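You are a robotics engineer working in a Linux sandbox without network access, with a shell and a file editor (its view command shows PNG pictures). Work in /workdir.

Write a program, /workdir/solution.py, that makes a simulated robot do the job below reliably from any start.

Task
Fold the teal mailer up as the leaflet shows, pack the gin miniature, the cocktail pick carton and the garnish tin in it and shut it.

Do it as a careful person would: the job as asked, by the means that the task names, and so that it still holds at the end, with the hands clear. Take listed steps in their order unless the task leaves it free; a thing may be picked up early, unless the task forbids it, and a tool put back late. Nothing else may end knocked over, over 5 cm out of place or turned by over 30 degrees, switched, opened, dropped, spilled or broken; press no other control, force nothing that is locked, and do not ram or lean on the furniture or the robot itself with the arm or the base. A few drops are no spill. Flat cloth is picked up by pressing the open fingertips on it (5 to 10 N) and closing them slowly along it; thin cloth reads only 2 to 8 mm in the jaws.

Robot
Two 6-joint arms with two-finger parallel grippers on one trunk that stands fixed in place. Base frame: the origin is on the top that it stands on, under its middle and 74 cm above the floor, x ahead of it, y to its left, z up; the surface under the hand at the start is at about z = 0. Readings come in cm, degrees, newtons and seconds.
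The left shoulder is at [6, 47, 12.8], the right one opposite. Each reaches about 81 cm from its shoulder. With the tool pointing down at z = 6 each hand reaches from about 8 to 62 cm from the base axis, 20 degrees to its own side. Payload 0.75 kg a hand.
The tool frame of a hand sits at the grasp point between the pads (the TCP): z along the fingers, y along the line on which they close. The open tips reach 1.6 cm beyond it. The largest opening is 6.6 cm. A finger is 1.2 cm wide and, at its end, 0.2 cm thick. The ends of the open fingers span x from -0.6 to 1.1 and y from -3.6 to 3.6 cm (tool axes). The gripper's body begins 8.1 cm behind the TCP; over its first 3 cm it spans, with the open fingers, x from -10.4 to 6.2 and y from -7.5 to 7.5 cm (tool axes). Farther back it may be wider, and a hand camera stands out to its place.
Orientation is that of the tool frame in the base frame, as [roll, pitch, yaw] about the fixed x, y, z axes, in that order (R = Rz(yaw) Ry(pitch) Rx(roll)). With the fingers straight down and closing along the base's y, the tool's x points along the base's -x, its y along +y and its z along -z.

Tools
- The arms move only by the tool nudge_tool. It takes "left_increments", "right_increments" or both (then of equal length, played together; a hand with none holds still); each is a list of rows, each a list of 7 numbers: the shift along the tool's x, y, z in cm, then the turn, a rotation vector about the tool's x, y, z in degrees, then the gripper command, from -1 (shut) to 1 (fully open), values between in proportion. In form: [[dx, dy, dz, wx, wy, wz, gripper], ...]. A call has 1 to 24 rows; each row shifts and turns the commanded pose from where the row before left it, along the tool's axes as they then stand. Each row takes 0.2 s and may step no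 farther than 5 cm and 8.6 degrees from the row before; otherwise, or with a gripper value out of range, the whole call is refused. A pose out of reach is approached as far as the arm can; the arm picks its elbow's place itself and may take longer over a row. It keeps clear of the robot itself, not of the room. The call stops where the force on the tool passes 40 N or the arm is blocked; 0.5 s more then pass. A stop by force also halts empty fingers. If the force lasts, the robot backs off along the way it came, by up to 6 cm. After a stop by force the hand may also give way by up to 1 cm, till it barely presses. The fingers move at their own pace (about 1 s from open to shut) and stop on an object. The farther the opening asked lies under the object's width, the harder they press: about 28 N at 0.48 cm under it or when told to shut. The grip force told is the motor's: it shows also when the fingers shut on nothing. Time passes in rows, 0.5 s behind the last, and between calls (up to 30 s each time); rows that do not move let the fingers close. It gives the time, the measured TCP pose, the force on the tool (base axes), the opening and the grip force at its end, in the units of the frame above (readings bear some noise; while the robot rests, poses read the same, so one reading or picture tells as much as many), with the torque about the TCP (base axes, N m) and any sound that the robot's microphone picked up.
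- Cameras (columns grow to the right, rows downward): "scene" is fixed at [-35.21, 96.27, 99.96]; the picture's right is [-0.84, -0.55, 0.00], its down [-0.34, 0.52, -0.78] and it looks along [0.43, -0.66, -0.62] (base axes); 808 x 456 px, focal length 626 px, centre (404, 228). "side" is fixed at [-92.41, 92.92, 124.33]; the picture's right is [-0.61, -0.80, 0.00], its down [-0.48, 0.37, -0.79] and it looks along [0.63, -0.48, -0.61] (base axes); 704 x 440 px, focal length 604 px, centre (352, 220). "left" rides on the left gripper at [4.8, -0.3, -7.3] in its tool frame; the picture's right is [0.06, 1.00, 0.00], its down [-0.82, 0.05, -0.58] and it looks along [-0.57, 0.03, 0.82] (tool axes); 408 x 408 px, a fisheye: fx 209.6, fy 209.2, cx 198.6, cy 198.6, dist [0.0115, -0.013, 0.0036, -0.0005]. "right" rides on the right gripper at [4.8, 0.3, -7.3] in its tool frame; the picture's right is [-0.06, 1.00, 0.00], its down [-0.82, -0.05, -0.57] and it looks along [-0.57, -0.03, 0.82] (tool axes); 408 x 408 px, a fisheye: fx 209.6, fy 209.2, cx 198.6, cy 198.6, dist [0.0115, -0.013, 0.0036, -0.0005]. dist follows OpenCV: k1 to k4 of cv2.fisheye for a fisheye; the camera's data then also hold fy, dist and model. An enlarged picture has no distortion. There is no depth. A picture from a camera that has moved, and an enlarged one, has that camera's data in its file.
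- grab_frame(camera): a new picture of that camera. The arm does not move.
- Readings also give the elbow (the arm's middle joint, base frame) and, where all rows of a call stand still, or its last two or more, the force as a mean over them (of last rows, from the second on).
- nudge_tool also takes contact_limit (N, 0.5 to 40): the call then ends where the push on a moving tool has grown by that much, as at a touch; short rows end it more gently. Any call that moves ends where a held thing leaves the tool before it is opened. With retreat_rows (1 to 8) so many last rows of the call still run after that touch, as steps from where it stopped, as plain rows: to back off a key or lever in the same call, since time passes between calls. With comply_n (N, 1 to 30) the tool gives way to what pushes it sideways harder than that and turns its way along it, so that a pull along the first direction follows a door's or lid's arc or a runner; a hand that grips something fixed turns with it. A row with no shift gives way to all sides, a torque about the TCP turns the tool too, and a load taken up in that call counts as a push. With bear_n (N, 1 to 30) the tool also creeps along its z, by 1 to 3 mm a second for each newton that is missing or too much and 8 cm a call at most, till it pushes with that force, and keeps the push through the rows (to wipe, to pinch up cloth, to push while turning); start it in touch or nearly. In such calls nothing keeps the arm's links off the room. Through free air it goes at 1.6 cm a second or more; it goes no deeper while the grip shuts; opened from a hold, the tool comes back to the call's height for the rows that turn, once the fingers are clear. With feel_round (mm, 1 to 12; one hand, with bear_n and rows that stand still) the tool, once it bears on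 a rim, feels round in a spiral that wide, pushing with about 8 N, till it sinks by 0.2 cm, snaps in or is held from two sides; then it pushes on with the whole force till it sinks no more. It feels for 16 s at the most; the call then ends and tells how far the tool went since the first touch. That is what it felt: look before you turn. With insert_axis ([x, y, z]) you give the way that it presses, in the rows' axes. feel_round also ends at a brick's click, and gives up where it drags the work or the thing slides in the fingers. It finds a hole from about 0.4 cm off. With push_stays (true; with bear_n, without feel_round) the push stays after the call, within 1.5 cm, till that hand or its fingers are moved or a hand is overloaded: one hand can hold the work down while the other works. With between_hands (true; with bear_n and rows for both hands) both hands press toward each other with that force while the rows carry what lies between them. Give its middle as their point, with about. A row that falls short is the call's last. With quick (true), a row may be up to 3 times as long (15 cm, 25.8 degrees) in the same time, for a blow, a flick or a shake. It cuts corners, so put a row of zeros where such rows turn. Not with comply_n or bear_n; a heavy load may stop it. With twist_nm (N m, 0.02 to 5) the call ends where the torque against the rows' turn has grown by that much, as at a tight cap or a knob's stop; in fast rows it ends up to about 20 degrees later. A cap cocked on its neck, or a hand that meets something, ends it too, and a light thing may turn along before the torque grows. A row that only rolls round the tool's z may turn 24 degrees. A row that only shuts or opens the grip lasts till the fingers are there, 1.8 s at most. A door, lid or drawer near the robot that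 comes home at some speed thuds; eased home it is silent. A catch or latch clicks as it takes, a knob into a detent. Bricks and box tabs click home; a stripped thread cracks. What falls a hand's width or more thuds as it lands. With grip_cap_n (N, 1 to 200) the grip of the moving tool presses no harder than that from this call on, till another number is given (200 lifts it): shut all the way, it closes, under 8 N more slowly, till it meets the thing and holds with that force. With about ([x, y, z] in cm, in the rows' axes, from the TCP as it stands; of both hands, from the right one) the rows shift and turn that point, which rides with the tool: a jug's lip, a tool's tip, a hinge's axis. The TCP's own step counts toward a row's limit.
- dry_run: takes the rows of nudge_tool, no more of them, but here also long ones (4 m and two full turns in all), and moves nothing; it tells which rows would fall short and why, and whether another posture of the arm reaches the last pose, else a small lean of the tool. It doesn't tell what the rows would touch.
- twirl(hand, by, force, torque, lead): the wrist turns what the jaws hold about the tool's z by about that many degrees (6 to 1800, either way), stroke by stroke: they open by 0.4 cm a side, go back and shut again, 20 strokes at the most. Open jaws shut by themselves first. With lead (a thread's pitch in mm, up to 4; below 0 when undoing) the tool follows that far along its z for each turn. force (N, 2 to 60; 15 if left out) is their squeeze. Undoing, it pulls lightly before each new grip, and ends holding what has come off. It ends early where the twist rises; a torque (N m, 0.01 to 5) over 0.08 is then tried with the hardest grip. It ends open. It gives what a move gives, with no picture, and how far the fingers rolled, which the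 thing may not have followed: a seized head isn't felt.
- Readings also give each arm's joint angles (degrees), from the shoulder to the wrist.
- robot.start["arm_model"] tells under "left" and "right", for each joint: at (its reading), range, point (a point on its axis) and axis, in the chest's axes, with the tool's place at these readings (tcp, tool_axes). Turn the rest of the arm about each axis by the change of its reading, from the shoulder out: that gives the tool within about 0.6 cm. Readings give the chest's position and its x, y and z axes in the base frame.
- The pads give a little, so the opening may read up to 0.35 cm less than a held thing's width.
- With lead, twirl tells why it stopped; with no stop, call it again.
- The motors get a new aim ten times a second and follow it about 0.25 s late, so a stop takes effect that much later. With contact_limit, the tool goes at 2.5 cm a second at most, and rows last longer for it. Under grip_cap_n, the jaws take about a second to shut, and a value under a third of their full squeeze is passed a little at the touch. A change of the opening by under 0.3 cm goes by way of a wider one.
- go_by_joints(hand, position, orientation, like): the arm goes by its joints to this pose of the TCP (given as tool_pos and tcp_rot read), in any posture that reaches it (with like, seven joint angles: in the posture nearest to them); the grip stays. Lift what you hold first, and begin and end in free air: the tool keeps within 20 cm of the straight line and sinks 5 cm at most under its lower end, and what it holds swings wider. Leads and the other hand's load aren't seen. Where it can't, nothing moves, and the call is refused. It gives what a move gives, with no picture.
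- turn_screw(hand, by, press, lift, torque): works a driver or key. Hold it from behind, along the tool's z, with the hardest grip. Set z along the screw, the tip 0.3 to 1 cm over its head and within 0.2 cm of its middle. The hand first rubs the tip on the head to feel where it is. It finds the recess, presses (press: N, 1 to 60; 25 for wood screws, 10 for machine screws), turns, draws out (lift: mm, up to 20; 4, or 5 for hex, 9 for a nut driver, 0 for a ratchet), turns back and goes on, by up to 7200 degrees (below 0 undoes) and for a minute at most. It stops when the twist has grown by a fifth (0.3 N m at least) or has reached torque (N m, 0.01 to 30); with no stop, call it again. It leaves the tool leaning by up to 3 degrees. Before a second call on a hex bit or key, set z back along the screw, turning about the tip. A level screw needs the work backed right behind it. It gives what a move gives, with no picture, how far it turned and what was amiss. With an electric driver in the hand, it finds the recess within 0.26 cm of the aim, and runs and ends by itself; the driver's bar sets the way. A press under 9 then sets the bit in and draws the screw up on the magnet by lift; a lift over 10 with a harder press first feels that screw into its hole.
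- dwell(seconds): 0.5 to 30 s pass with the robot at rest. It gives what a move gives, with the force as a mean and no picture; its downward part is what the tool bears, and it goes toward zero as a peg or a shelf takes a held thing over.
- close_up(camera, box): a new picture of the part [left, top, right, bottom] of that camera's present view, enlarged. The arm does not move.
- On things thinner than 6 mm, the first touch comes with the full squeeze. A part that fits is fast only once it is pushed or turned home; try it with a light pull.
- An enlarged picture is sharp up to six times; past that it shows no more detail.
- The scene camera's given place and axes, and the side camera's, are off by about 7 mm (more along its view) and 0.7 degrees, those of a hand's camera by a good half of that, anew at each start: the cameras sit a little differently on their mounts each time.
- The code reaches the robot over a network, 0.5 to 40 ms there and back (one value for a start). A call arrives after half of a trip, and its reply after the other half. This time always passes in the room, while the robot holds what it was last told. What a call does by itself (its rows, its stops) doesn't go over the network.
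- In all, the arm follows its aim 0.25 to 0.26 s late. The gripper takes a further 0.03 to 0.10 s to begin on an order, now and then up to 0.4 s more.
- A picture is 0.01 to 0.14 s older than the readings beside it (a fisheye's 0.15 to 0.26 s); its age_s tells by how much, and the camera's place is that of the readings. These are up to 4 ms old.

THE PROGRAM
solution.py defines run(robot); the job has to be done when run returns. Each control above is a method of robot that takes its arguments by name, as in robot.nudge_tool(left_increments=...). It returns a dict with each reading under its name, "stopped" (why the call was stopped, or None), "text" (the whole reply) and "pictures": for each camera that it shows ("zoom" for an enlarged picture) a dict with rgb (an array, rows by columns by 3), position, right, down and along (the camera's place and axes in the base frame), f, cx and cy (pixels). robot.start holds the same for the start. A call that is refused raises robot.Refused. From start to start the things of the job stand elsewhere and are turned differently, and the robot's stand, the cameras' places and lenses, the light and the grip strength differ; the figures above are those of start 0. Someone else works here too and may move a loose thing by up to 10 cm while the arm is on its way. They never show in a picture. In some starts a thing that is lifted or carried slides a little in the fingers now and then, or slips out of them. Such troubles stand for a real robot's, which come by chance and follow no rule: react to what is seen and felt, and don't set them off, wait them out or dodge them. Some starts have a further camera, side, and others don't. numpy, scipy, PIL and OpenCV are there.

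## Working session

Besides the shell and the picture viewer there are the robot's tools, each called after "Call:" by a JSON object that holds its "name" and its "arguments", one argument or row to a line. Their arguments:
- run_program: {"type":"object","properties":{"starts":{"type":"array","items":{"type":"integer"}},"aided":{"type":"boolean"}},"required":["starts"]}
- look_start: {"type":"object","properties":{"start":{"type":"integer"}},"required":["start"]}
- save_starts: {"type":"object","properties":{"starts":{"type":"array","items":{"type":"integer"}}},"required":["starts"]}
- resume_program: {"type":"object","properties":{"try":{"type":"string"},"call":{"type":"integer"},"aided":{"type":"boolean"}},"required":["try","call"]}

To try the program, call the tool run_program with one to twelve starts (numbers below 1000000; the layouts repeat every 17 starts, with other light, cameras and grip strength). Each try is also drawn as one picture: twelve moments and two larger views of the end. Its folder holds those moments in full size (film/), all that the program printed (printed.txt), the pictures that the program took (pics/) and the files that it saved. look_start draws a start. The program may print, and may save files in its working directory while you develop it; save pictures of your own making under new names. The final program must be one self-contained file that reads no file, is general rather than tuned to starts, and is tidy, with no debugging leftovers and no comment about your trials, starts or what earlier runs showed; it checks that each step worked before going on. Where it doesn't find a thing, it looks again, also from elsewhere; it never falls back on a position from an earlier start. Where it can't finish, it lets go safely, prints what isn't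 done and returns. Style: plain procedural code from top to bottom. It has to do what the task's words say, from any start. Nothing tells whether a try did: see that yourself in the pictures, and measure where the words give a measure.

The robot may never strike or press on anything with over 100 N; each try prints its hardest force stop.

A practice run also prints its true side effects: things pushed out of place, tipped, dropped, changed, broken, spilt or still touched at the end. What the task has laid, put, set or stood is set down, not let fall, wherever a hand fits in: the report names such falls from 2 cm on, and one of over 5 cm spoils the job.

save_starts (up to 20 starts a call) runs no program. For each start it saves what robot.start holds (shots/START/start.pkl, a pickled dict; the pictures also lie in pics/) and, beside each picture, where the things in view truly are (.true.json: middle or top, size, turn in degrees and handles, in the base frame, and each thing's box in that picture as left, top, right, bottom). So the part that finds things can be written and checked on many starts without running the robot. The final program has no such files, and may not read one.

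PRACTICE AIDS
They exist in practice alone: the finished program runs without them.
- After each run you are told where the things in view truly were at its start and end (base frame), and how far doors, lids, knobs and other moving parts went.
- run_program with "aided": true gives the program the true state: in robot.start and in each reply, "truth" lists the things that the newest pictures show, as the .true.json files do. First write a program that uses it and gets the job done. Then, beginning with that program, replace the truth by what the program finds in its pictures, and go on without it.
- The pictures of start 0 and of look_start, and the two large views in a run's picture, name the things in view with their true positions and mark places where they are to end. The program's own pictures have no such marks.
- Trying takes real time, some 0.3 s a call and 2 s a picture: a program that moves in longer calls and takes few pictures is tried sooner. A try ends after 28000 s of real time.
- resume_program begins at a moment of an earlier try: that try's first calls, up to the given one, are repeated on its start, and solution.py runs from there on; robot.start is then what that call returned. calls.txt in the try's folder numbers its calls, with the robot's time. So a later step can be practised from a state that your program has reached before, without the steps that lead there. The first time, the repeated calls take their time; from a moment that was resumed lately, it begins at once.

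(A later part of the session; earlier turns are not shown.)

```bash
cd /workdir && cat src/e_fold.py
```

```text
# ---------------------------------------------------------------- holding and shifting the mailer

def side_of(h):
    return 1 if hand_on(1) == h else -1


def pressing(u, v, azimuth, e, s, height=0.0, force=0.0):
    """The waypoint for shut fingers from side s, height above the card at (u, v), pressing with force."""
    return tip_at((u, v, 0.11 + 0.52 * cos(e) + height), astride(toward(s, azimuth), e), force=(0, 0, -force))


def bear_down(h, force):
    go(h, (*S.aim[h][:3], -0.7 * force * Z), rows=3)
    for _ in range(3):
        missing = force + 4 - S.r[h + "_ft_force"][2]
        if missing > 2:
            go(h, (*S.aim[h][:3], S.aim[h][3] - Z * min(missing, 7)), rows=2)


def hold_down(h, u, v, postures, force=15, card=None):
    """Press the card onto the table at (u, v), in the first easy one of the postures (azimuth, lean)."""
    s = side_of(h)
    posture, flip = choose(h, lambda o: [pressing(u, v, *o, s, 4), pressing(u, v, *o, s)], postures, card=card)
    travel(h, pressing(u, v, *posture, s, 4), flip)
    go(h, pressing(u, v, *posture, s, 0.4))
    settle(h, tries=1)
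    go(h, pressing(u, v, *posture, s), rows=3)
    bear_down(h, force)


def let_go(*hands, up=5):
    play({h: line(S.aim[h], shifted(S.aim[h], Z * 0.2), rows=2) + [shifted(S.aim[h], Z * up * k) for k in (0.3, 1)]
          for h in hands})


def slide_mailer(goal, force=7):
    """Press on the flat card with both hands and slide the mailer to the goal."""
    start, turn = S.box, wrap(goal[2] - S.box[2])
    n = int(max(np.linalg.norm((goal - start)[:2]) / 0.8, abs(turn) / 3, 4))
    places = [start + A(*(goal - start)[:2], turn) * i / n for i in range(n + 1)]

    def path(h, option):
        u, v, azimuth, e = option
        s, out = side_of(h), []
        for i, S.box in enumerate(places):
            out.append(pressing(u * s, v, azimuth + s * turn * (i / n - 0.5), e, s, 0, force))
        S.box = start
        return out

    paths = {}
    for h in HANDS:
        options = [(u, v, a, e) for u, v in ((17, 0), (17, 3), (11.5, 0), (11.5, 3), (6.5, 3))
                   for a in (0, -25, 25, -50, 50) for e in (65, 55, 78)]
        path_h = path(h, choose(h, lambda o: path(h, o)[::max(1, n // 3)], options)[0])
        travel(h, shifted(path_h[0], Z * 4))
        paths[h] = path_h[:1] + [(*b[:3], b[3] + 0.7 * force * unit(b[0] - a[0])) for a, b in zip(path_h, path_h[1:])]
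    play({h: line(S.aim[h], shifted(paths[h][0], Z * 0.4)) for h in HANDS})
    play({h: line(S.aim[h], paths[h][0], rows=2) + paths[h] for h in HANDS})
    S.box = places[-1]
    let_go(*HANDS)


# ---------------------------------------------------------------- folding

def swept(*changes):
    """Points on the card in its present shape and in each of the changed ones."""
    return np.concatenate([card_points({**S.angle, **change}) for change in ({},) + changes])


def arc(hinge, d, a, r):
    """The point r from a crease on a panel that lay behind it, looking along d, and is turned up by a."""
    return A(*hinge, 0.05) - d * r * cos(a) + Z * r * sin(a)


def some(path, n=5):
    return [path[i] for i in np.linspace(0, len(path) - 1, n).astype(int)]


def approach(h, make, options, flips=(0,), look=True, after=None):
    """Choose a posture for the path make(option), go to its start and look at the mailer from there."""
    option, flip = choose(h, lambda o: some(make(o)), options, flips, card=card_points({**S.angle, **(after or {})}))
    travel(h, make(option)[0], flip)
    play({h: [S.aim[h]]})
    if look:
        locate(h)
    return option


def lift_front_edge(h, u):
    """Hook the flat front wall's edge with the lower open finger and bend the wall up far enough to stay off the table."""
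    def path(posture):
        R, sx = lean(Y, *posture), posture[1]

        def at(a, r, z=0.0, force=NO_FORCE):
            return tip_at(arc((u, -5.35), Y, a, r) + Z * z, R, OPEN, sx, force)

        return ([at(0, 5.8, 5), at(0, 5.8, 0.45), at(0, 5.8, 0.1), at(0, 5.8, -0.1), at(0, 5.8, -0.1, -4 * Z)]
                + [at(0, 5.8 - 0.5 * k, -0.1, 13 * k * Y - (4 + 7 * k * k) * Z) for k in (0.3, 0.6, 0.8, 1, 1)]
                + [at(a, 5.3, 0, np.interp(a, [20, 50], [13, 6]) * (Y * cos(a / 2) - Z * sin(a / 2)))
                   for a in (6, 13, 21, 30, 39, 47, 52, 52)]
                + [at(52, 5.3), at(45, 7), at(50, 10)])

    s = side_of(h)
    hold_down(other(h), u - 1.5 * s, 4, [(a, e) for a in (-45, -30, -15) for e in (50, 58)], 17)
    posture = approach(h, path, [(e, sx) for e in (60, 67, 74, 81) for sx in (s, -s)])
    go(h, path(posture)[1])
    settle(h)
    play({h: path(posture)[2:]})


def push_front_over(h):
    """Card springs back by nearly half, so the wall is laid far over the floor and held there for a while."""
    def path(posture):
        R, sx = lean(Y, *posture), posture[1]
        steps = [(45, 10), (20, 7.2), (6, 6.4), (8, 5.2), (14, 4.6)] + [(a, 4.3) for a in np.linspace(22, 162, 17)]
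        return [tip_at(arc((5 * s, -5.35), Y, a, r), R, OPEN, sx, -5 * Z * (a > 150)) for a, r in steps]

    s = side_of(h)
    hold_down(other(h), -6 * s, 2.5, [(a, e) for e in (50, 58) for a in (0, -15, 15, -30)],
              card=swept(*[{"front": a} for a in (60, 90, 120, 157)]))
    posture = approach(h, path, [(e, sx) for e in (66, 73, 80) for sx in (-s, s)])
    play({h: path(posture)})
    show('over',HANDS)
    call("dwell", seconds=8)
    play({h: path(posture)[-3:11:-1] + path(posture)[:1]})
    S.angle.update({"front": 92, ("front ear", 1): -30, ("front ear", -1): -30})


def wall_grip(h, gap=0.0, roll=0.0):
    """The waypoint for fingers astride the front wall, the mailer rolled up by roll on the far side."""
    s = side_of(h)
    turn, pivot = rv(Y * s * roll), A(8.55 * s, 0, 0)
    return tip_at(pivot + turn @ (A(s * (5.0 if S.tray else 4.0), -5.35, 3.5 if S.tray else 3.0) - pivot), turn @ astride(toward(s), 56), gap)


def take_front_wall(h):
    travel(h, shifted(wall_grip(h, 3), Z * 5))
    play({h: [S.aim[h]]})
    locate(h)
    go(h, shifted(wall_grip(h, 3), Z * 4), wall_grip(h, 3))
    settle(h, tries=1)
    grip(h, 0)
    S.angle["front"] = 90


def carry(h, goal):
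    """Slide the mailer to the goal by the front wall that the hand holds."""
    start, turn, path = S.box, wrap(goal[2] - S.box[2]), []
    n = int(max(np.linalg.norm((goal - start)[:2]) / 1.5, abs(turn) / 4, 2))
    for k in np.arange(1, n + 1) / n:
        S.box = start + A(*(goal - start)[:2], turn) * k
        path.append(shifted(wall_grip(h), Z * 0.3 * (k < 1)))
    play({h: path})


def release(h, gap=3.0, back=5.0):
    """Stop pressing, open the fingers and draw them straight back."""
    if S.aim[h][3].any():
        go(h, shifted(S.aim[h], 0), rows=2)
    grip(h, gap)
    go(h, shifted(S.aim[h], -back * S.aim[h][1][:, 2]))


def wing_grip(h, back, lid, wing, roll, gap, depth=2.2, force=NO_FORCE):
    """The waypoint for fingers that reach over the lid wing on the hand's side toward its crease."""
    s = side_of(h)
    R, t = frames({"back": back, "lid": lid, ("wing", s): wing})["wing", s]
    turn, pivot = rv(Y * -s * roll), A(-8.55 * s, 0, 0)
    return tip_at(pivot + turn @ (R @ A(s * (7.7 + depth), 17, HALF_CARD) + t - pivot),
                  turn @ R @ lean(toward(s), 0, -SIDE[h]), gap, force=force)


def fold_back(h, goal):
    """With the other hand on the front wall: tilt the blank, take a lid wing, and lead the back wall over by it."""
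    g = other(h)
    play({g: [wall_grip(g, 0, roll) for roll in (3, 6, 9, 12, 15)]})
    travel(h, wing_grip(h, 0, 0, 15, 15, 5, 7.5), 1)
    settle(h)
    go(h, wing_grip(h, 0, 0, 15, 15, 5), step=1.5)
    settle(h, tries=1)
    grip(h, 0)
    show('gripped',HANDS)
    start, paths = S.box, {h: [], g: []}
    keys = np.array([(0, 0, 15, 15, 0), (18, 20, 20, 0, 0), (40, 20, 15, 0, 0), (95, -18, 0, 0, 1)])
    for back in np.r_[np.linspace(2, 18, 8), np.linspace(23, 95, 16)]:
        back, lid, wing, roll, way = (np.interp(back, keys[:, 0], k) for k in keys.T)
        S.box = start + (goal - start) * way
        paths[h].append(wing_grip(h, back, lid, wing, roll, 0))
        paths[g].append(wall_grip(g, 0, roll))
    play(paths, holding=True)
    bear_down(g, 12)
    poses = np.linspace((95, -18, 0), (164, -86, 0), 13)
    play({h: [wing_grip(h, *angles, 0, 0, force=-Z * np.interp(angles[0], [120, 164], [0, 8])) for angles in poses]})
    bear_down(h, 20)
    show('over',[h])
    call("dwell", seconds=25)
    show('held',[h])
    play({h: [wing_grip(h, *angles, 0, 0) for angles in np.linspace(poses[-1], (108, -42, 0), 12)]})
    S.angle.update({"back": 92, "lid": -44, ("back ear", 1): -30, ("back ear", -1): -30})
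    release(h)
    show('released',HANDS)


def round_ear(s, end, a, r, z):
    """The place for a finger that pushes the front (end -1) or back (1) ear to the angle a, r from its crease."""
    return A(s * 8.33, end * 5.35, z) + r * A(s * cos(a), -end * sin(a), 0) + 0.5 * A(s * sin(a), end * cos(a), 0)


def fold_front_ear(h):
    """Sweep the ear round with one finger and pinch it against the wall, so that it springs back to square."""
    s = side_of(h)
    R = astride(toward(s), 56)

    def at(a, r=3.4, z=2.4, gap=OPEN):
        return tip_at(round_ear(s, -1, a, r, z), R, gap, 1 if R[1, 1] > 0 else -1)

    start = min(S.angle["front ear", s], 40) - 45
    approach(h, lambda _: [at(start, 4, 8)], [None])
    play({h: [at(start, 4, 5), at(start, 4)] + [at(a) for a in np.linspace(start + 12, 135, 18)]})
    play({h: [tip_at((4.6 * s, -5.75 + gap / 2, 2.2), R, gap) for gap in (4.5, 3.5, 2.5)]
          + [tip_at((4.6 * s, -5.0, 2.2), R, 1.1)] * 4})
    call("dwell", seconds=1.5)
    play({h: [at(a, gap=gap) for a, gap in ((160, 2.5), (145, 4), (130, 5), (115, 6), (100, 6), (85, 6))] + [at(80, z=7)]})
    S.angle["front ear", s] = 90


def fold_back_ear(h):
    """Sweep the ear round with one fingertip until it lies nearly against the wall. A low push spares the wall's fold."""
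    s = side_of(h)

    def path(posture):
        e, last = posture

        def at(a, r=3.9, back=0.0):
            R = astride(toward(s, np.interp(a, [30, 140], [-5, last])), e)
            return tip_at(round_ear(s, 1, a, r, 1.0) - back * R[:, 2], R, 2.6, 1 if R[1, 1] > 0 else -1)

        a = min(S.angle["back ear", s], 40) - 14
        return ([at(a, 4.2, 8), at(a, 4.2, 4), at(a, 4.2)] + [at(b) for b in np.linspace(a + 10, 162, 20)]
                + [at(b) for b in (155, 145, 130, 115, 100, 85)] + [at(75, 4, 2), at(70, 4, 7)])

    posture = approach(h, path, [(e, last) for e in (57, 62) for last in (60, 50)])
    play({h: path(posture)[:23]})
    call("dwell", seconds=5)
    play({h: path(posture)[23:]})
    S.angle["back ear", s] = 90


def flap_path(h, sx, stops):
    """Waypoints from rows (which finger: 1 outer, -1 inner; its tip's u and z; lean; opening) for the side flap."""
    s = side_of(h)
    return [tip_at((s * u, 0, z), lean(toward(s), e, sx), gap, finger * sx) for finger, u, z, e, gap in stops]


def raise_side(h):
    """Tilt the mailer, put the lower finger under the side flap and bend the flap up and over."""
    s, g = side_of(h), other(h)

    def path(posture):
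        e, sx = posture
        return flap_path(h, sx, [(1, 22.5, 6, e, OPEN), (1, 21.5, 1.5, e, OPEN), (1, 18.3, 1.5, e, OPEN)]
                         + [(1, 8.58 + 9.3 * cos(a), 9.3 * sin(a), e, OPEN) for a in np.arange(15, 91, 7.5)]
                         + [(1, 8.3 + 3.7 * cos(a), 5.6 + 3.7 * sin(a), e, OPEN) for a in np.arange(100, 171, 10)])

    posture = approach(h, path, [(e, sx) for e in (58, 64, 70) for sx in (s, -s)])
    play({g: [wall_grip(g, 0, roll) for roll in (0, 3, 6, 9)]})
    play({h: path(posture)[:3]})
    play({g: [wall_grip(g, 0, roll) for roll in (6, 3, 0)], h: path(posture)[3:6]})
    bear_down(g, 12)
    play({h: path(posture)[6:]}); show('over')
    call("dwell", seconds=2)
    play({h: flap_path(h, posture[1], [(1, u, z, posture[0], OPEN) for u, z in ((6, 8.5), (9, 10), (13, 11), (17, 11), (20, 11))])})
    S.angle.update({("outer", s): 48, ("top", s): 30, ("inner", s): 10})


def roll_inner_wall(h):
    """The outer finger stands the outer wall up while the inner one turns the inner wall down and pinches it home."""
    s = side_of(h)

    def path(posture):
        e, sx = posture
        return flap_path(h, sx, [(-1, 16, 12, e, 4.6), (-1, 16, 7.8, e, 4.6), (-1, 12, 7.8, e, 4.6), (-1, 9.5, 8.3, e, 4.6),
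                                 (-1, 7.2, 8.4, e, 4.8), (-1, 5.2, 7.3, e, 5.0), (-1, 4.6, 5.9, 70, 5.1), (-1, 4.4, 4.6, 78, 5.0),
                                 (-1, 4.6, 3.2, 85, 4.7), (-1, 5.1, 2.0, 90, 4.1), (-1, 5.8, 1.2, 90, 3.4), (-1, 6.4, 0.9, 90, 2.8),
                                 (-1, 7.2, 1.0, 90, 1.8), (-1, 7.9, 1.1, 90, 0.9), (-1, 8.4, 1.2, 90, 0), (-1, 8.4, 1.2, 90, 0)])

    rolled = {("outer", s): 90, ("top", s): 90, ("inner", s): 90}
    posture = approach(h, path, [(e, sx) for e in (62, 68) for sx in (s, -s)], after=rolled)
    P=path(posture)
    for i in range(0,16,2):
        play({h: route(S.aim[h],P[i:i+2],rows=2)}); print(np.round(in_box(pose(h)[0]+pose(h)[1]@TIP),1),np.round(Rz(S.box[2]).T@S.r[h+'_ft_force']),S.r[h+'_finger_gap'],angles().split(' M')[0].split('lo=1')[-1])
    grip(h,0.9); show('loose',[h]); go(h,shifted(S.aim[h],-0.5*Z,0),rows=4); show('again',[h])
    release(h, 2.5)
    S.angle.update(rolled)


def click_tabs(h):
    """Press on the inner edge of the side wall's top until both tabs have clicked into the floor."""
    s, before = side_of(h), S.clicks

    def at(z, force=0.0):
        return tip_at((8.2 * s, 0, z), astride(toward(s), 99), 0, force=(0, 0, -force))

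    travel(h, at(9))
    play({h: [S.aim[h]]})
    locate(h)
    go(h, at(6))
    settle(h)
    for force in (0, 4, 8, 12, 16, 20, 24):
        go(h, at(5.5, force), rows=2); show(f'press {force}',[h])
        if S.clicks >= before + 2:
            break
    let_go(h)
```

```bash
cd /workdir && cat src/d_things.py src/f_pack.py src/g_lid.py
```

```text
# ---------------------------------------------------------------- finding the things to pack
# A thing's place is (x, y, heading of its long axis); the bottle's heading is toward its cap.

GIN, CARTON, TIN = "gin miniature", "cocktail pick carton", "garnish tin"
WIDTH = {GIN: 4.6, CARTON: 4.0, TIN: 5.4}
HEIGHT = {GIN: 2.0, CARTON: 1.7, TIN: 1.8}
OUTLINE = {GIN: np.array([(-4.55, 2.1), (-4.55, -2.1), (-4.3, -2.3), (1.3, -2.3), (2.2, -1.7), (2.7, -0.7), (2.7, 0.7),
                          (2.2, 1.7), (1.3, 2.3), (-4.3, 2.3)]),
           CARTON: np.array([(-4.5, 2.0), (-4.5, -2.0), (4.5, -2.0), (4.5, 2.0)]),
           TIN: np.array([(2.7 * cos(a), 2.7 * sin(a)) for a in range(0, 360, 15)])}
HEADINGS = {GIN: range(0, 360, 12), CARTON: range(0, 180, 12), TIN: (0,)}


def colours(c):
    """A picture's pixels sorted by colour; the wood of the table tells the colour of the light."""
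    if "colours" not in c:
        hue, saturation, value = cv2.cvtColor(c["rgb"].astype(np.float32) / 255, cv2.COLOR_RGB2HSV).transpose(2, 0, 1)
        hue = np.where(hue > 300, hue - 360, hue)
        vivid = (saturation > 0.25) & (saturation * value > 0.06)
        wood = vivid & (hue > 18) & (hue < 42) & (value > 0.3)
        h, s, v = (np.median(k[wood]) for k in (hue, saturation, value)) if wood.sum() > 1500 else (30, 0.45, 0.7)
        yellow = (hue > h + 11) | (hue > h - 4) & (saturation > s + 0.27)
        c["colours"] = {GIN: vivid & (hue > 75) & (hue < 160), CARTON: vivid & (hue > -30) & (hue < 14),
                        TIN: vivid & yellow & (hue < 115) & (saturation > 0.3), "vivid": vivid & (hue < 205),
                        "white": (saturation < 0.62 * s) & (value > 0.5 * v) & ((hue > h + 4) | (saturation < 0.12)),
                        "wood": vivid & (np.abs(hue - h) < 9) & (saturation > 0.6 * s) & (value > 0.55 * v),
                        "teal": vivid & (hue > 160) & (hue < 205)}
    return c["colours"]


def likeness(c, name):
    """1 where a picture has the thing's colour, a little less on white (labels, glare), -1 on other colours."""
    kind = colours(c)
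    return np.where(kind[name], 1, np.where(kind["white"], 0.7, -1.0 * kind["vivid"])).astype(np.float32)


def thing_mask(c, at, name, R, t):
    """The pixels that a thing with the pose R, t covers."""
    P = edge_samples(OUTLINE[name], 0.8)[0]
    P = np.r_[P, np.c_[OUTLINE[name], OUTLINE[name][:, 0]]] * [1, 1, 0]
    px = project(c, at, np.r_[P + 0.1 * Z, P + Z * (HEIGHT[name] - 0.1)] @ R.T + t)
    mask = np.zeros(c["rgb"].shape[:2], np.uint8)
    cv2.fillConvexPoly(mask, cv2.convexHull(np.round(8 * (px - 0.5)).astype(np.int32)), 1, shift=3)
    return mask


def fit_thing(c, at, name, placed, steps):
    """The numbers x for which the thing at placed(x) covers its colour best, and how well it then fits (up to 1)."""
    like = likeness(c, name)
    soft = cv2.GaussianBlur(like, (0, 0), 1.5)

    def gain(x):
        return cv2.mean(soft, mask := thing_mask(c, at, name, *placed(x)))[0] * cv2.countNonZero(mask)

    x = np.zeros(len(steps))
    best = gain(x)
    for scale in (1, 0.5, 0.25, 0.12, 0.06):
        for _ in range(8):
            score, y = max(((gain(x + d), x + d) for d in np.r_[np.diag(steps), -np.diag(steps)] * scale if d.any()),
                           key=lambda trial: trial[0])
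            if score <= best:
                break
            best, x = score, y
    mask = thing_mask(c, at, name, *placed(x))
    if cv2.countNonZero(mask) < 100:
        return x, 0.0
    n = 2 * int(np.sqrt(mask.sum()) / 6) + 5
    ring = cv2.dilate(mask, np.ones((n, n), np.uint8)) > cv2.dilate(mask, np.ones((3, 3), np.uint8))
    core, kind = cv2.erode(mask, np.ones((3, 3), np.uint8)) > 0, colours(c)
    share = min(kind[name][core].mean(), kind["white"][core].mean()) if name == GIN else kind[name][core].mean() + 0.1
    return x, (like[core].mean() - max(0, like[ring].mean() + 0.4)) * min(1, 6 * share)


def spot_thing(c, name, centre=(20, 0), within=66, z=0.0):
    """How well (up to 1), and where, a thing that rests at the height z fits a picture best."""
    top, own, white = (from_above(c, np.float32(image), centre, within + 7, z + 0.6 * HEIGHT[name]).astype(np.float32)
                       for image in (likeness(c, name), colours(c)[name], colours(c)["white"]))
    n, trials = int(7 / GRID), []
    own, white = (cv2.blur(image, (11, 11))[n:-n, n:-n] for image in (own, white))
    bonus = 2 * np.minimum(np.minimum(own, white if name == GIN else 1), 0.25)
    for heading in HEADINGS[name]:
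        shape = np.zeros((2 * n + 1, 2 * n + 1), np.uint8)
        corners = (OUTLINE[name] @ Rz(heading)[:2, :2].T / GRID + n)[:, ::-1]
        cv2.fillPoly(shape, [np.round(8 * corners).astype(np.int32)], 1, shift=3)
        ring = cv2.dilate(shape, np.ones((9, 9), np.uint8)) - cv2.dilate(shape, np.ones((3, 3), np.uint8))
        match = cv2.matchTemplate(top, np.float32(shape / shape.sum() - 0.5 * ring / ring.sum()), cv2.TM_CCORR)
        _, score, _, (j, i) = cv2.minMaxLoc(match + bonus)
        trials.append((score, A(centre[0] - within + i * GRID, centre[1] - within + j * GRID, heading)))
    place = max(trials, key=lambda trial: trial[0])[1]
    best = (-9, place)
    for start in [place, place + [0, 0, 180]][:1 + (name == GIN)]:
        x, quality = fit_thing(c, c["at"], name, lambda x: (Rz(start[2] + x[2]), A(*(start + x)[:2], z)),
                               A(0.8, 0.8, 8 * (name != TIN)))
        best = max(best, (quality, start + x), key=lambda trial: trial[0])
    return best


# ---------------------------------------------------------------- packing

GRIP_AT = {GIN: -0.7, CARTON: 0.0, TIN: 0.0}
FLOOR = 2 * HALF_CARD


def hand_for(place):
    return "left" if place[1] > 0 else "right"


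def find_thing(name):
    """Look for a thing all over the table, from other places too if it is not seen at once."""
    for where in LOOKOUTS:
        for h in HANDS:
            travel(h, lookout(h, *where))
        quality, place = max((spot_thing(snap(camera), name) for camera in ("scene", *HANDS)), key=lambda m: m[0])
        if quality > 0.55:
            S.place[name] = place
            return
    raise GiveUp("the %s was not found" % name)


def over_thing(name, place, turn, z, gap):
    """The waypoint for upright fingers on both sides of a thing whose underside is at the height z."""
    R = Rz(place[2] + turn) @ DOWN
    return A(*place[:2], z + 0.4) + Rz(place[2]) @ X * GRIP_AT[name] - R @ TIP, R, gap, NO_FORCE


def look_at(name, h):
    """Bring a thing's place up to date from above it. Returns how far that has changed, or None if it is not there."""
    old = S.place[name]
    c = snap(h); keep(c, 'look ' + name)
    quality, new = spot_thing(c, name, old, 14)
    print(name[:3], round(quality, 2), new, truth().get(name, {}).get('centre'))
    if quality < 0.45:
        return None
    turn = {GIN: wrap(new[2] - old[2]), CARTON: wrap(2 * (new[2] - old[2])) / 2, TIN: 0}[name]
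    S.place[name] = A(*new[:2], old[2] + turn)
    return np.linalg.norm((new - old)[:2]) + abs(turn) / 12


def lower(h, w):
    """Go down gently to w. Returns how far above it the hand has come to rest."""
    go(h, w, step=0.5, contact_limit=16)
    return (pose(h)[0] - w[0])[2]


def holds(name, h):
    return abs(S.r[h + "_finger_gap"] - WIDTH[name] + 0.15) < 0.5


def pick(name):
    """Take a thing and lift it a little. Returns the hand and its turn against the thing's heading."""
    for _ in range(8):
        h = hand_for(S.place[name])
        gap = WIDTH[name] + 1.2 if packed_at(S.place[name]) else OPEN

        def over(z, turn):
            return over_thing(name, S.place[name], turn, z, gap)

        turns = sorted(range(0, 360, 30 if name == TIN else 180), key=lambda t: abs(wrap(S.place[name][2] + t + 45 * SIDE[h])))
        turn = choose(h, lambda t: [over(0, t), over(8, t)], turns)[0]
        travel(h, over(8, turn))
        play({h: [S.aim[h]]})
        change = look_at(name, h)
        if change is None:
            find_thing(name)
        elif change < 4:
            go(h, over(2.8, turn))
            settle(h)
            change = look_at(name, h)
            if change is not None and change < 1:
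                go(h, over(2.3, turn))
                if lower(h, over(0, turn)) < 0.7:
                    grip(h, 0)
                    if holds(name, h) and not go(h, shifted(S.aim[h], Z * 3), holding=True) and holds(name, h):
                        return h, turn
                    grip(h, gap)
            go(h, shifted(S.aim[h], Z * 6))
    raise GiveUp("the %s could not be picked up" % name)


def packed_at(place):
    return S.tray and (np.abs(in_box(A(*place[:2], 0))[:2]) < (7.5, 4.5)).all()


def slip_in_hand(c, name, h, place, z):
    """How far the held thing lies from where the grip should have it (base frame), from the hand's picture."""
    (p, R), (q, Q) = pose(h), S.aim[h][:2]
    turn = R @ Q.T
    origin, axes = p + turn @ (A(*place[:2], z) - q), turn @ Rz(place[2])
    x, quality = fit_thing(c, c["at"], name, lambda x: (axes @ rv(Y * x[2]), origin + R[:, 0] * x[0] + Z * x[1]), A(0.5, 0.3, 4))
    print('slip', x, round(quality, 2))
    return (Q[:, 0] * x[0] + Z * x[1]) * (quality > 0.3)


def put_in(name, h, turn, u, z):
    """Set the held thing down in the tray, u from its middle, on what is z high. Returns whether that worked."""
    s = side_of(h)

    def spot(u):
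        return A(*at_box(u, 0.25, 0)[:2], S.box[2] - 90 - turn)

    def over(u, z, slip=0.0):
        return shifted(over_thing(name, spot(u), turn, z, 0), -slip)

    carry_thing(h, over(21 * s, 3.2))
    if not holds(name, h) or go(h, over(15 * s, 6.8), over(u, 6.8), holding=True):
        return False
    for _ in range(3):
        settle(h)
        meant = spot(u)
        c = locate(h)[0]; keep(c, 'held ' + name)
        if not holds(name, h):
            return False
        slip = slip_in_hand(c, name, h, meant, 6.8)
        go(h, over(u, 5.8, slip))
        settle(h)
        if lower(h, over(u, z - 0.1, slip)) < 0.7:
            break
        go(h, over(u, 6.8), step=1.5)
    else:
        raise GiveUp("the %s does not go into the tray" % name)
    show('down', [h])
    grip(h, WIDTH[name] + 0.6)
    go(h, shifted(S.aim[h], Z * 8), step=2)
    grip(h, OPEN)
    c = locate(h)[0]; keep(c, 'packed ' + name)
    quality, S.place[name] = spot_thing(c, name, spot(u), 6, z)
    print(round(quality, 2), in_box(A(*S.place[name][:2], 0)), S.place[name][2], truth().get(name))
    return quality > 0.3 and np.linalg.norm((S.place[name] - spot(u))[:2]) < 1.3


def carry_thing(h, w):
    play({h: line(S.aim[h], w, 3, 8)}, holding=True)


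# ---------------------------------------------------------------- shutting the lid

def on_lid(h, u, n, gap, finger=0, v=17.0, lean=28, panel="lid"):
    """The waypoint for fingers that come from the side astride the lid, u from its middle and n off its inner face.
    Finger 1 is the one on the inner side."""
    s = side_of(h)
    R, t = frames(S.angle)[panel]
    return tip_at(R @ A(s * u, v, HALF_CARD + n) + t, R @ tool(A(-s * cos(lean), -sin(lean), 0), s * Z), gap, finger * s)


def lead(h, where, **angles):
    """Bring the named creases to new angles, the hand following where()."""
    path, start = [], dict(S.angle)
    for k in np.linspace(0, 1, 16)[1:]:
        S.angle.update({name: start.get(name, 0) + k * (a - start.get(name, 0)) for name, a in angles.items()})
        path.append(where())
    play({h: path})


def fold_wing(h):
    """Sweep the wing round with one finger and pinch it toward the lid, so that it springs back to square."""
    def at(a, gap=OPEN, r=3.3):
        return on_lid(h, 7.7 + r * cos(a) + 0.3 * sin(a), r * sin(a) - 0.3 * cos(a), gap, 1)

    play({h: route(S.aim[h], [on_lid(h, 15, -2.6, OPEN, 1), at(-45)]) + [at(a) for a in np.linspace(-30, 130, 16)]})
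    play({h: [at(132, 5), at(135, 3.6), at(140, 2.8), at(150, 2.1)] + [on_lid(h, 4.7, 0.5, 1.3)] * 3}); show('pinched')
    call("dwell", seconds=2)
    play({h: [at(a, gap) for a, gap in ((150, 2.3), (138, 3.2), (125, 4), (110, 4.5), (95, 4.5), (80, 4.5))]
          + [on_lid(h, u, 3.3, 4.5, 1) for u in (11, 14)]})
    S.angle["wing", side_of(h)] = 94


def fold_wings(a, b):
    """Each hand in turn holds the lid while the other folds a wing. Hand a stays on the lid's corner."""
    travel(b, on_lid(b, 15, 0, 5), 1)
    go(b, on_lid(b, 6, 0, 5), step=2)
    grip(b, 0)
    lead(b, lambda: on_lid(b, 6, 0, 0), lid=-5)
    travel(a, on_lid(a, 16, -2.6, OPEN, 1), 1)
    fold_wing(a); show('wing a',[a])
    go(a, on_lid(a, 12, 0, 2.4, v=24.6), on_lid(a, 5, 0, 2.4, v=20.4))
    grip(a, 0); show('corner',[a])
    grip(b, 5)
    go(b, on_lid(b, 15, 0, 5))
    fold_wing(b); show('wing b',[b])
    go(b, shifted(S.aim[b], A(0, 6 * SIDE[b], 6)))
    grip(a, 2.4)
    go(a, on_lid(a, 12, 0, 2.4, v=24.6))
    S.angle["lid"] = -16; show('wings',[a])


def bend_tuck(a, b):
    """Roll the tuck flap over so far that it springs back to a little short of square and will press on the front wall."""
    def on_tuck(gap=0.0, out=0.0):
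        return on_lid(a, 2.5 + out * cos(55), 0, gap, v=23.9 + out * sin(55), lean=55, panel="tuck")

    take_front_wall(b)
    bear_down(b, 12); show('wall',[b])
    travel(a, on_tuck(5, 5.5))
    play({a: [S.aim[a]]})
    keep(locate(a)[0],'tuck'); print(S.box,[round(S.angle.get(n,0)) for n in LID_PARTS])
    go(a, on_tuck(5, 5.5), on_tuck(5))
    settle(a, tries=1)
    grip(a, 0); show('tuck',[a])
    lead(a, on_tuck, lid=-38, tuck=128); show('rolled',[a])
    call("dwell", seconds=2)
    lead(a, on_tuck, lid=22, tuck=70); show('forward',[a])
    lead(a, on_tuck, lid=2)
    grip(a, 3)
    go(a, on_tuck(3, 5.5)); show('free',[a])
    release(b)


def astride_tuck(h, lid, tuck, r=3.0, off=0.0, off_lid=0.0):
    """The waypoint for one fingertip outside the tuck flap, r from its crease, and the other outside the lid."""
    s, angles = side_of(h), {**S.angle, "lid": lid, "tuck": tuck}
    front = on_panel("tuck", 0, 21.2 + r, -0.25 - off, angles)
    rear = on_panel("lid", 0, 18.2, -0.35 - off_lid, angles)
    y = unit(rear - front)
    R = tool(-s * X * cos(56) - np.cross(X, y) * sin(56), -s * y)
    return tip_at(rear, R, min(OPEN, np.linalg.norm(rear - front)), -s)


def close_lid(a, b):
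    """Hand b stands behind the back wall while hand a leads the tuck flap down inside the front wall."""
    s = side_of(b)

    def behind(posture, back=0.0):
        R = lean(toward(s, posture[0]), *posture[1:])
        return tip_at(A(0, 6.1, 3.7) - back * unit(R[:, 2] - 0.5 * Y), R, 0)

    lid, tuck = S.angle["lid"], S.angle["tuck"]
    travel(a, shifted(astride_tuck(a, lid + 15, tuck, 3, 1.5), Rz(S.box[2]) @ A(0, 4, 3)))
    def seen(tag):
        play({a: [S.aim[a]]}); keep(locate(a)[0],tag); show(tag,[a]); print('   ',S.box,[round(S.angle[n]) for n in LID_PARTS])
    seen('before')
    lid, tuck = S.angle["lid"], S.angle["tuck"]
    go(a, shifted(astride_tuck(a, lid + 15, tuck, 3, 1.5), Rz(S.box[2]) @ A(0, 3, 1.3)),
       *[astride_tuck(a, k, tuck, 3, 0.7) for k in (25, 40)], step=1)
    S.angle['lid']=37; S.box=A(*at_box(0,-0.6,0)[:2],S.box[2]); seen('leaning')
    posture, flip = choose(b, lambda o: [behind(o, 5), behind(o)],
                           [(az, e, sx) for az in (-30, -40) for e in (35, 42) for sx in (s, -s)])
    travel(b, behind(posture, 5), flip)
    go(b, behind(posture), step=0.7); seen('stop')
    for k in ((42, tuck, 3.5), (44, 85, 3.5), (46, 100, 3.5), (50, 114, 3.4)):
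        go(a, astride_tuck(a, *k), step=1); show(str(np.round(k[:2])))
    play({a:[S.aim[a]]}); keep(snap(a),'bent')
    for k in ((58, 113, 3.3), (64, 112, 3.2), (71, 109, 2.8), (77, 104, 2.0), (82, 99, 1.4), (87, 60, 2.5, 1), (96, 45, 2.5, 1)):
        go(a, astride_tuck(a, *k), step=1); show(str(np.round(k[:2])))
    bear_down(a, 8); show('pressed',[a])
    call("dwell", seconds=3)
    go(b, behind(posture, 5))
    let_go(a); show('shut',[a])
```

```bash
cd /workdir && cat src/dbg.py dev/mk.py dev/mock.py dev/mock_extra.py; ls dev; for e in e17 e21 e23 e25 e33; do echo "--- $e"; cat dev/$e.py 2>/dev/null || cat exp/$e.py; done
```

```text
# ---------------- dev helpers
import pickle, time
np.set_printoptions(precision=2, suppress=True, linewidth=200)
SHORT={'front wall':'F','back wall':'B','lid':'L','tuck flap':'T'}
for _a in('left','right'):
    for _b,_c in(('front ear','fe'),('back ear','be'),('outer wall','o'),('wall top','t'),('inner wall','i'),('lid wing','w')): SHORT[_a+' '+_b]=_a[0]+_c
_call=call
STATES={}; SEEN=set()
def state(): return pickle.dumps({k:v for k,v in vars(S).items() if not k.startswith('__') and k not in('robot','r','views')})
LOG=[]
def call(name,**k):
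    if getattr(S,'n',0): LOG.append((S.n,{h:(ik(h,*S.sent[h],read_joints(h)),read_joints(h),A(*S.r[h+'_ft_force'],*S.r[h+'_moment'])) for h in HANDS}))
    STATES[getattr(S,'n',0)]=state()
    r=_call(name,**k); S.n=getattr(S,'n',0)+1
    if r.get('stopped'): print('  STOP',S.n,r['stopped'][11:85])
    x=[l for l in r.get('text','').split('\n') if l.strip() and not l.startswith(('clock','left_','right_','stops so far','chest ','left joints','right joints')) and l!=r.get('stopped')]
    if x and name not in('grab_frame','close_up') and not (len(x)==1 and x[0] in SEEN): print('  ',S.n,' / '.join(x)[:420])
    SEEN.update(l for l in x if 'heard' not in l)
    return r
def truth(): return {t['name'].replace('teal mailer ',''):t for t in S.r.get('truth',[]) or []}
def tbox():
    t=truth()['teal mailer']; return A(*t['centre'][:2],t['yaw'])
def angles(all=False):
    T=truth()
    s=' '.join(f'{SHORT[n]}={T[n]["now"]:.0f}' for n in SHORT if n in T and (all or abs(T[n]['now'])>0.6) and (not getattr(S,'tray',0) or SHORT[n] in('B','L','T','lw','rw')))
    m=T.get('teal mailer')
    return s+(f' M{m["centre"]}y{m["yaw"]:.0f}t{m["tilt"]}' if m else '')
def show(tag,hs=()):
    s=f'{tag} #{S.n} t={S.r["clock"]:.0f}'
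    for h in hs:
        p,R=pose(h); s+=f' |{h[0]} {in_box(p+R@TIP)} e{Rz(S.box[2]).T@(p-S.aim[h][0])} F{np.round(Rz(S.box[2]).T@S.r[h+"_ft_force"]).astype(int)} g{S.r[h+"_finger_gap"]:.1f}'
    print(s,angles())
def zoom(cam,P,half):
    c=S.lens[cam]; x,y=project(c,camera_pose(c),P); s=c['f']*half/np.linalg.norm(P-c['position'])
    hh,w=c['shape'][:2]
    return call('close_up',camera=cam,box=[max(0,int(x-s)),max(0,int(y-s)),min(w,int(x+s)),min(hh,int(y+s))])
def dump():
    STATES[S.n]=state(); pickle.dump(STATES,open('states.pkl','wb')); pickle.dump(LOG,open('log.pkl','wb'))
def dev_begin(robot):
    begin(robot); S.n=0
    S.lens={k:{**{a:b for a,b in c.items() if a!='rgb'},'shape':c['rgb'].shape} for k,c in robot.start['pictures'].items()}
def dev_resume(robot,blob):
    import base64,zlib
    for k,v in pickle.loads(zlib.decompress(base64.b64decode(blob))).items(): setattr(S,k,v)
    S.robot=robot; S.r=dict(robot.start); S.clicks=0
    if not hasattr(S,'tray'): S.tray=False; S.place={}
def run(robot):
    try:
        if BLOB: dev_resume(robot,BLOB)
        else: dev_begin(robot)
        main()
    except Exception:
        import traceback; print(traceback.format_exc()[-900:])
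    dump()
def tipshow(tag,h,finger=0):
    p,R=pose(h); M=Rz(S.box[2]).T; a=S.aim[h]
    print(tag,f'#{S.n}',in_box(p+R@(TIP+Y*finger*S.r[h+"_finger_gap"]/2)),'e',M@(p-a[0]),'F',np.round(M@S.r[h+"_ft_force"]).astype(int),angles().split(' M')[0])

def expect(**k):
    if globals().get('MOCK'): return
    T={SHORT[n]:t['now'] for n,t in truth().items() if n in SHORT}
    for n,(a,b) in k.items():
        if n in T and not a<=T[n]<=b: raise GiveUp(f'expect {n}={T[n]}')
_choose=choose
def parts(h,q,gap,card):
    P,r=balls(h,q,gap); Q,s=balls(other(h),read_joints(other(h))+S.offset[other(h)],S.aim[other(h)][2])
    D=cdist(P,Q)-r[:,None]-s; C=cdist(P[8:],card).min(1)-r[8:]
    return f'post {(np.linalg.norm(P[:,:2],axis=1)-r).min()-POST_RADIUS-1:.1f} arm {D.min()-1:.1f}{tuple(map(int,np.unravel_index(D.argmin(),D.shape)))} table {(P[8:,2]-r[8:]).min():.1f} card {C.min():.1f}({C.argmin()+8})'
def choose(h,make,options,flips=(0,),enough=15,card=None):
    try: return _choose(h,make,options,flips,enough,card)
    except GiveUp:
        cp=card_points() if card is None else card
        for o in options[:4]:
            for f in flips:
                ws=make(o); i=int(np.argmin([ease(h,[w],f,cp) for w in ws])); q=ik(h,*ws[i][:2],flip=f)
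                print('why',o,f,i,None if q is None else (q.round().tolist(),parts(h,q,ws[i][2],cp)))
        raise

DATA=[]
def keep(c,tag):
    DATA.append((tag,{k:v for k,v in c.items() if k not in('teal','found')},truth(),{h:pose(h) for h in HANDS},S.box.copy(),dict(S.angle))); pickle.dump(DATA,open('data.pkl','wb'))
#!/usr/bin/env python3
import sys,glob,pickle,base64,zlib,py_compile
src=''.join(open(f).read() for f in sorted(glob.glob('/workdir/src/?_*.py')))+open('/workdir/src/dbg.py').read()
open('/workdir/dev/L.py','w').write(src)
blob=None
if len(sys.argv)>2:
    St=pickle.load(open(f'/workdir/runs/{sys.argv[2]}/states.pkl','rb')); n=int(sys.argv[3]) if len(sys.argv)>3 else max(St)
    blob=base64.b64encode(zlib.compress(St[n])).decode(); print('resume at',n)
open('/workdir/solution.py','w').write(src+f'BLOB={blob!r}\n'+open(sys.argv[1]).read())
py_compile.compile('/workdir/solution.py',doraise=True)
#!/usr/bin/env python3
"""kinematic-only check of solution.py: reach, joint limits, row limits"""
import sys,pickle,json,glob,runpy,os,numpy as np
from scipy.spatial.transform import Rotation as Rot
G=runpy.run_path('/workdir/solution.py'); G=G['run'].__globals__
st=int(sys.argv[1]); s=pickle.load(open(f'/workdir/shots/{st}/start.pkl','rb'))
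T={}
for f in glob.glob(f'/workdir/shots/{st}/pics/*.true.json'):
    for t in json.load(open(f))['things']: T[t['name']]=t
s['truth']=list(T.values())
class Mock:
    class Refused(Exception): pass
    def __init__(m):
        m.start=s; m.t=0; m.n=0; m.p={}; m.q={}; m.g={h:1 for h in G['HANDS']}; m.worst={}
        sent=None
        if G.get('BLOB'):
            import base64,zlib; d=pickle.loads(zlib.decompress(base64.b64decode(G['BLOB']))); sent=d['sent']; m.n=d['n']
        for h in G['HANDS']:
            m.p[h]=sent[h] if sent else (np.array(s[h+'_tool_pos']),Rot.from_euler('xyz',s[h+'_tcp_rot'],degrees=True).as_matrix()); m.q[h]=G['ik'](h,*m.p[h])
        m.start={**s,**m.reply(),'pictures':s['pictures']}
    def reply(m):
        r={'stopped':None,'text':'','clock':m.t,'truth':s['truth'],'pictures':{}}
        for h in m.p:
            q=m.q[h];k=-G['SIDE'][h]
            r.update({h+'_tool_pos':list(m.p[h][0]),h+'_tcp_rot':list(Rot.from_matrix(m.p[h][1]).as_euler('xyz',degrees=True)),h+'_joint angles':[k*q[0],q[1],0,q[2],k*q[3],q[4],k*q[5]],h+'_ft_force':[0,0,0],h+'_moment':[0,0,0],h+'_finger_gap':3.3*(m.g[h]+1),h+'_grasp_force':0})
        return r
    def nudge_tool(m,**k):
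        m.n+=1; n=0; bad={}
        for h in m.p:
            rows=k.get(h+'_increments') or []; n=max(n,len(rows)); assert len(rows)<=24
            for r in rows:
                assert np.linalg.norm(r[:3])<=5 and np.linalg.norm(r[3:6])<=8.6 and abs(r[6])<=1,r
                p,R=m.p[h]; m.p[h]=(p+R@r[:3],R@G['rv'](np.array(r[3:6]))); q=G['ik'](h,*m.p[h],m.q[h]); m.g[h]=r[6]
                if q is None: bad[h]='REACH'; continue
                if G['margin'](q)<3 or abs(q[4])<10 or np.abs(q-m.q[h]).max()>25: bad[h]=('LIMIT/SING',q.round())
                m.q[h]=q
        if bad: print('   !!',m.n,bad)
        m.t+=.5+.2*n; return m.reply()
    def go_by_joints(m,hand,position,orientation,like):
        m.n+=1; m.t+=3; h=hand; k=-G['SIDE'][h]; m.p[h]=(np.array(position),Rot.from_euler('xyz',orientation,degrees=True).as_matrix())
        m.q[h]=G['ik'](h,*m.p[h],np.array([k*like[0],like[1],like[3],k*like[4],like[5],k*like[6]]))
        if G['margin'](m.q[h])<3: print('   !! jump',m.n,m.q[h].round())
        return m.reply()
    def dwell(m,seconds): m.n+=1; m.t+=seconds; return m.reply()
    def grab_frame(m,camera): m.n+=1; r=m.reply(); r['pictures']={camera:s['pictures'][camera]}; return r
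    def close_up(m,camera,box): m.n+=1; return {'stopped':None,'text':'','pictures':{'zoom':s['pictures']['scene']}}
G['calibrate']=lambda v:0; G['align_camera']=lambda *a,**k:None; G['MOCK']=True; G['study_blank']=lambda c:True
G['match_blank']=lambda *a:(1,np.array([*T['teal mailer']['centre'][:2],T['teal mailer']['yaw']],float))
G['fit_mailer']=lambda v,box,angle,**k:(box,angle,99)
if os.path.exists('/workdir/dev/mock_extra.py'): exec(open('/workdir/dev/mock_extra.py').read())
if len(sys.argv)<3: G['show']=lambda *a,**k:None
os.makedirs('/tmp/mock',exist_ok=True); os.chdir('/tmp/mock'); m=Mock(); G['run'](m); print('mock ok t=',round(m.t),'calls',m.n)
def _spot(c,name,centre=None,within=0,z=0):
    t=T[name]; return (1,np.array([*t['centre'][:2],t['yaw']+90*(name==G['GIN'])],float)) if centre is None or within>10 else (1,np.array(centre))
G['spot_thing']=_spot; G['holds']=lambda *a:True; G['fit_thing']=lambda c,at,n,p,s:(np.zeros(len(s)),1); G['keep']=lambda *a:None
L.py
_e.py
b_cam_old.py
cal.pkl
cal0.py
cam.py
cmd0.py
crops.py
dv.py
e0.py
e10.py
e11.py
e12.py
e13.py
e14.py
e15.py
e16.py
e17.py
e18.py
e19.py
e2.py
e20.py
e21.py
e22.py
e23.py
e24.py
e25.py
e26.py
e27.py
e28.py
e29.py
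e3.py
e30.py
e31.py
e32.py
e33.py
e4.py
e5.py
e6.py
e7.py
e8.py
e9.py
fit1.py
fit2.py
fit3.py
fit4.py
fitk.py
hue.py
kin.py
last.sh
lg.py
lib.py
mk.py
mk.sh
mock.py
mock_extra.py
mont.py
off.py
p1.py
p2.py
p3.py
p4.py
p5.py
p6.py
rect.py
res.py
t1.py
t2.py
t3.py
t4.py
ti.py
--- e17
def main():
    let_go('left')
    slide_mailer(A(29.3,-3,90)); travel('right',(at_box(-6,0,17),Rz(65)@DOWN,OPEN,NO_FORCE)); locate('right',first=24,shift=3); print(S.box,tbox())
    travel('right',lookout('right'))
    lift_front_edge('right',-3); show('edge',HANDS); S.angle['front']=22
    let_go('left'); travel('right',lookout('right'))
    push_front_over('right'); show('front',HANDS); locate('right'); print(S.angle)
    let_go('left'); travel('right',lookout('right'))
    o=take_front_wall('left'); show('taken',HANDS)
    carry('left',o,A(24,0,90)); call('grab_frame',camera='scene'); show('carried',HANDS)
    fold_back('right',o)
    call('grab_frame',camera='scene'); show('end')
--- e21
def main():
    S.angle.update({("front ear", 1): -40, ("front ear", -1): -40,'front':90})
    fold_back('right',A(26,0,90)); expect(B=(80,110))
    fold_back_ear('right'); fold_front_ear('right'); show('left ears')
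    expect(lbe=(85,120),lfe=(85,120),B=(70,100))
    take_front_wall('right'); bear_down('right',12); release('left')
    fold_back_ear('left'); fold_front_ear('left'); show('right ears'); expect(rfe=(85,120),rbe=(85,120),B=(70,100))
    raise_side('left'); show('raised'); expect(ro=(30,70))
    roll_inner_wall('left'); show('rolled')
    call('grab_frame',camera='scene'); call('grab_frame',camera='left')
--- e23
def main():
    T=truth(); print(T.get('right inner wall')); print(T.get('teal mailer')); print([k for k in S.r if not k.startswith(('left','right'))])
    take_front_wall('left'); bear_down('left',12); release('right'); show('swapped',HANDS)
    raise_side('right'); show('raised'); expect(lo=(30,70))
    roll_inner_wall('right'); show('rolled')
    release('left'); travel('left',lookout('left')); travel('right',lookout('right')); show('free')
    for c in ('scene','left','right'): call('grab_frame',camera=c)
--- e25
def main():
    S.tray=True; S.place={}
    S.angle={**{n:90 for n in PANELS if n not in LID_PARTS and n!='floor'},'back':86,'lid':-52}
    locate('left','right'); print(S.box,S.angle['lid'])
    for h in HANDS: click_tabs(h); travel(h,lookout(h))
    find_thing(TIN); h,turn=pick(TIN); print(put_in(TIN,h,turn,2.8,1.86)); travel(h,lookout(h))
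    locate('left','right'); print(S.box,S.angle['lid']); show('packed')
    a,b='left','right'
    travel(b,on_lid(b,16,0,5),1); go(b,on_lid(b,6,0,5),step=2); grip(b,0); show('grip',[b])
    swing_lid(-5,{b:(6,0,0)}); show('up',[b])
    travel(a,on_lid(a,16,-2.6,OPEN,1),1); fold_wing(a,1.6); show('wing a',[a])
    grip(b,5); go(b,on_lid(b,15,0,5)); fold_wing(b,1.2); show('wing b',[b])
    swing_lid(20,{a:(4.7,0.65,1.6),b:(4.7,0.45,1.2)}); leave_lid(b); show('left',[b])
    call('grab_frame',camera='scene')
--- e33
def main():
    a,b='left','right'
    go(b, shifted(S.aim[b], A(0, 6 * SIDE[b], 6))); S.angle['wing',-1]=94
    grip(a, 2.4)
    go(a, on_lid(a, 12, 0, 2.4, v=24.6))
    S.angle["lid"] = -16; show('wings',[a])
    bend_tuck(a,b); expect(T=(60,85))
    keep(inspect(b),'insp'); print(S.box,[round(S.angle[n]) for n in LID_PARTS if n in S.angle]); show('seen')
    close_lid(a,b)
    travel(a,lookout(a)); S.angle.update(lid=95,tuck=85); keep(inspect(b),'insp'); call('grab_frame',camera='scene'); show('end')
```

```bash
cd /workdir && cat dev/rect.py dev/off.py dev/ti.py | head -90; ls runs | tail -5; ls shots; ls runs/020_start11 runs/020_start11/pics | head -40; python3 -c "
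import cv2,numpy as np
ims=[cv2.resize(cv2.imread(f'shots/{s}/pics/000_scene.png'),(539,304)) for s in (2,4,5,7,9,10,12,14,15)]
cv2.imwrite('pics/m.png',np.vstack([np.hstack(ims[i:i+3]) for i in (0,3,6)]))"
```

```text
import sys; sys.path.insert(0,'/workdir/dev')
from L import *
import json,glob
from PIL import Image
def load(st):
    s=pickle.load(open(f'/workdir/shots/{st}/start.pkl','rb')); T={}
    for f in glob.glob(f'/workdir/shots/{st}/pics/*.true.json'):
        for t in json.load(open(f))['things']: T[t['name']]=t
    return s,T
if __name__=='__main__':
  ims=[]
  for st in range(17):
    s,T=load(st); m=T['teal mailer']; S.box=A(*m['centre'][:2],m['yaw'])
    c=s['pictures']['scene']; k=3.0
    Yy,Xx=np.meshgrid(np.arange(60,-60,-1/k),np.arange(60,-25,-1/k))
    P=np.stack([Xx,Yy,0*Xx],-1)
    px=project(c,camera_pose(c),P).astype(np.float32)-.5
    im=cv2.remap(c['rgb'],px[...,0],px[...,1],cv2.INTER_LINEAR)
    def pp(p): return (int((60-p[1])*k),int((60-p[0])*k))
    for n in PANELS: cv2.polylines(im,[np.array([pp(at_box(*p,0)) for p in PANELS[n][3]])],True,(255,255,0))
    for n,col in(('gin miniature',(0,255,0)),('cocktail pick carton',(255,60,60)),('garnish tin',(255,255,255))):
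        if n in T:
            t=T[n]; cv2.polylines(im,[np.array([pp(A(*t['centre'])+Rz(t['yaw'])@A(a*t['size'][0]/2,b*t['size'][1]/2,0)) for a,b in((1,1),(1,-1),(-1,-1),(-1,1))])],True,col)
    cv2.circle(im,pp(A(0,0,0)),int(4*k),(255,0,0))
    for h in HANDS: cv2.circle(im,pp(shoulder(h)),int(11*k),(255,0,255))
    cv2.putText(im,str(st),(5,20),0,.7,(255,255,255),2)
    ims.append(im)
    print(st,[n for n in T if not n.startswith('teal')and n not in('gin miniature','cocktail pick carton','garnish tin')],[ (n[:3],T[n]['centre'][:2]) for n in ('gin miniature','cocktail pick carton','garnish tin') if n in T])
  ims+= [ims[0]*0]*3
  Image.fromarray(np.vstack([np.hstack(ims[i*4:i*4+4]) for i in range(5)])).save('/workdir/pics/m.png')
from rect import *
def setup(box,st=11):
    s,T=load(st)
    class R: start=s
    dev_begin(R); S.box=A(*box)
    for h in HANDS: put(h,lookout(h,65,24,45))
def put(h,w,flip=0):
    q=ik(h,*w[:2],flip=flip); m=-SIDE[h]
    S.r[h+'_tool_pos']=w[0]; S.r[h+'_tcp_rot']=Rotation.from_matrix(w[1]).as_euler('xyz',degrees=True); S.r[h+'_joint angles']=[m*q[0],q[1],0,q[2],m*q[3],q[4],m*q[5]]
    S.aim[h]=w; S.sent[h]=w[:2]
def qs(h,path,flip=0):
    for w in path:
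        q=ik(h,*w[:2],flip=flip); print('  ',None if q is None else (q.round().astype(int).tolist(),float(round(room(h,q,w[2],card_points()),1))))
from rect import *
import time
def err(name,p,t):
    d=wrap(p[2]-t['yaw']-(90 if name==GIN else 0)); d=0 if name==TIN else d if name==GIN else (d+90)%180-90
    return f"({p[0]-t['centre'][0]:.1f},{p[1]-t['centre'][1]:.1f},{d:.0f})"
if len(sys.argv)<2:
  for st in range(17):
    s,T=load(st); line=f'{st:2}'
    for name in WIDTH:
        line+=' | '
        for cam,c in s['pictures'].items():
            c['at']=camera_pose(c); q,p=spot_thing(c,name)
            ok=name in T and np.hypot(*(p[:2]-T[name]['centre'][:2]))<5
            if ok or q>0.3: line+=f" {cam[:2]}{q:.2f}"+(err(name,p,T[name]) if ok else 'XXX')
    print(line)
else:
  for r in sys.argv[1:]:
    for tag,c,T,*_ in pickle.load(open(f'/workdir/runs/{r}/data.pkl','rb')):
        for name in WIDTH:
            if name in T and (name in tag or 'tray' in tag) and 'held' not in tag:
                t0=time.time(); q,p=spot_thing(c,name,z=T[name]['foot_top_z'][0]); print(tag,name[:3],f'{q:.2f}',err(name,p,T[name]),f'{time.time()-t0:.2f}s')
051_start6
052_start6
053_start6
054_start6
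055_start6
0
1
10
11
12
13
14
15
16
2
3
4
5
6
7
8
9
runs/020_start11:
calls.txt
film
film.png
log.pkl
pics
printed.txt
solution.py
states.pkl

runs/020_start11/pics:
000_left.json
000_left.png
000_right.json
000_right.png
000_scene.json
000_scene.png
000_side.json
000_side.png
002_left.json
002_left.png
003_right.json
003_right.png
004_scene.json
004_scene.png
007_left.json
007_left.png
011_left.json
011_left.png
014_left.json
014_left.png
019_left.json
019_left.png
023_left.json
023_left.png
028_right.json
028_right.png
031_right.json
031_right.png
035_right.json
```

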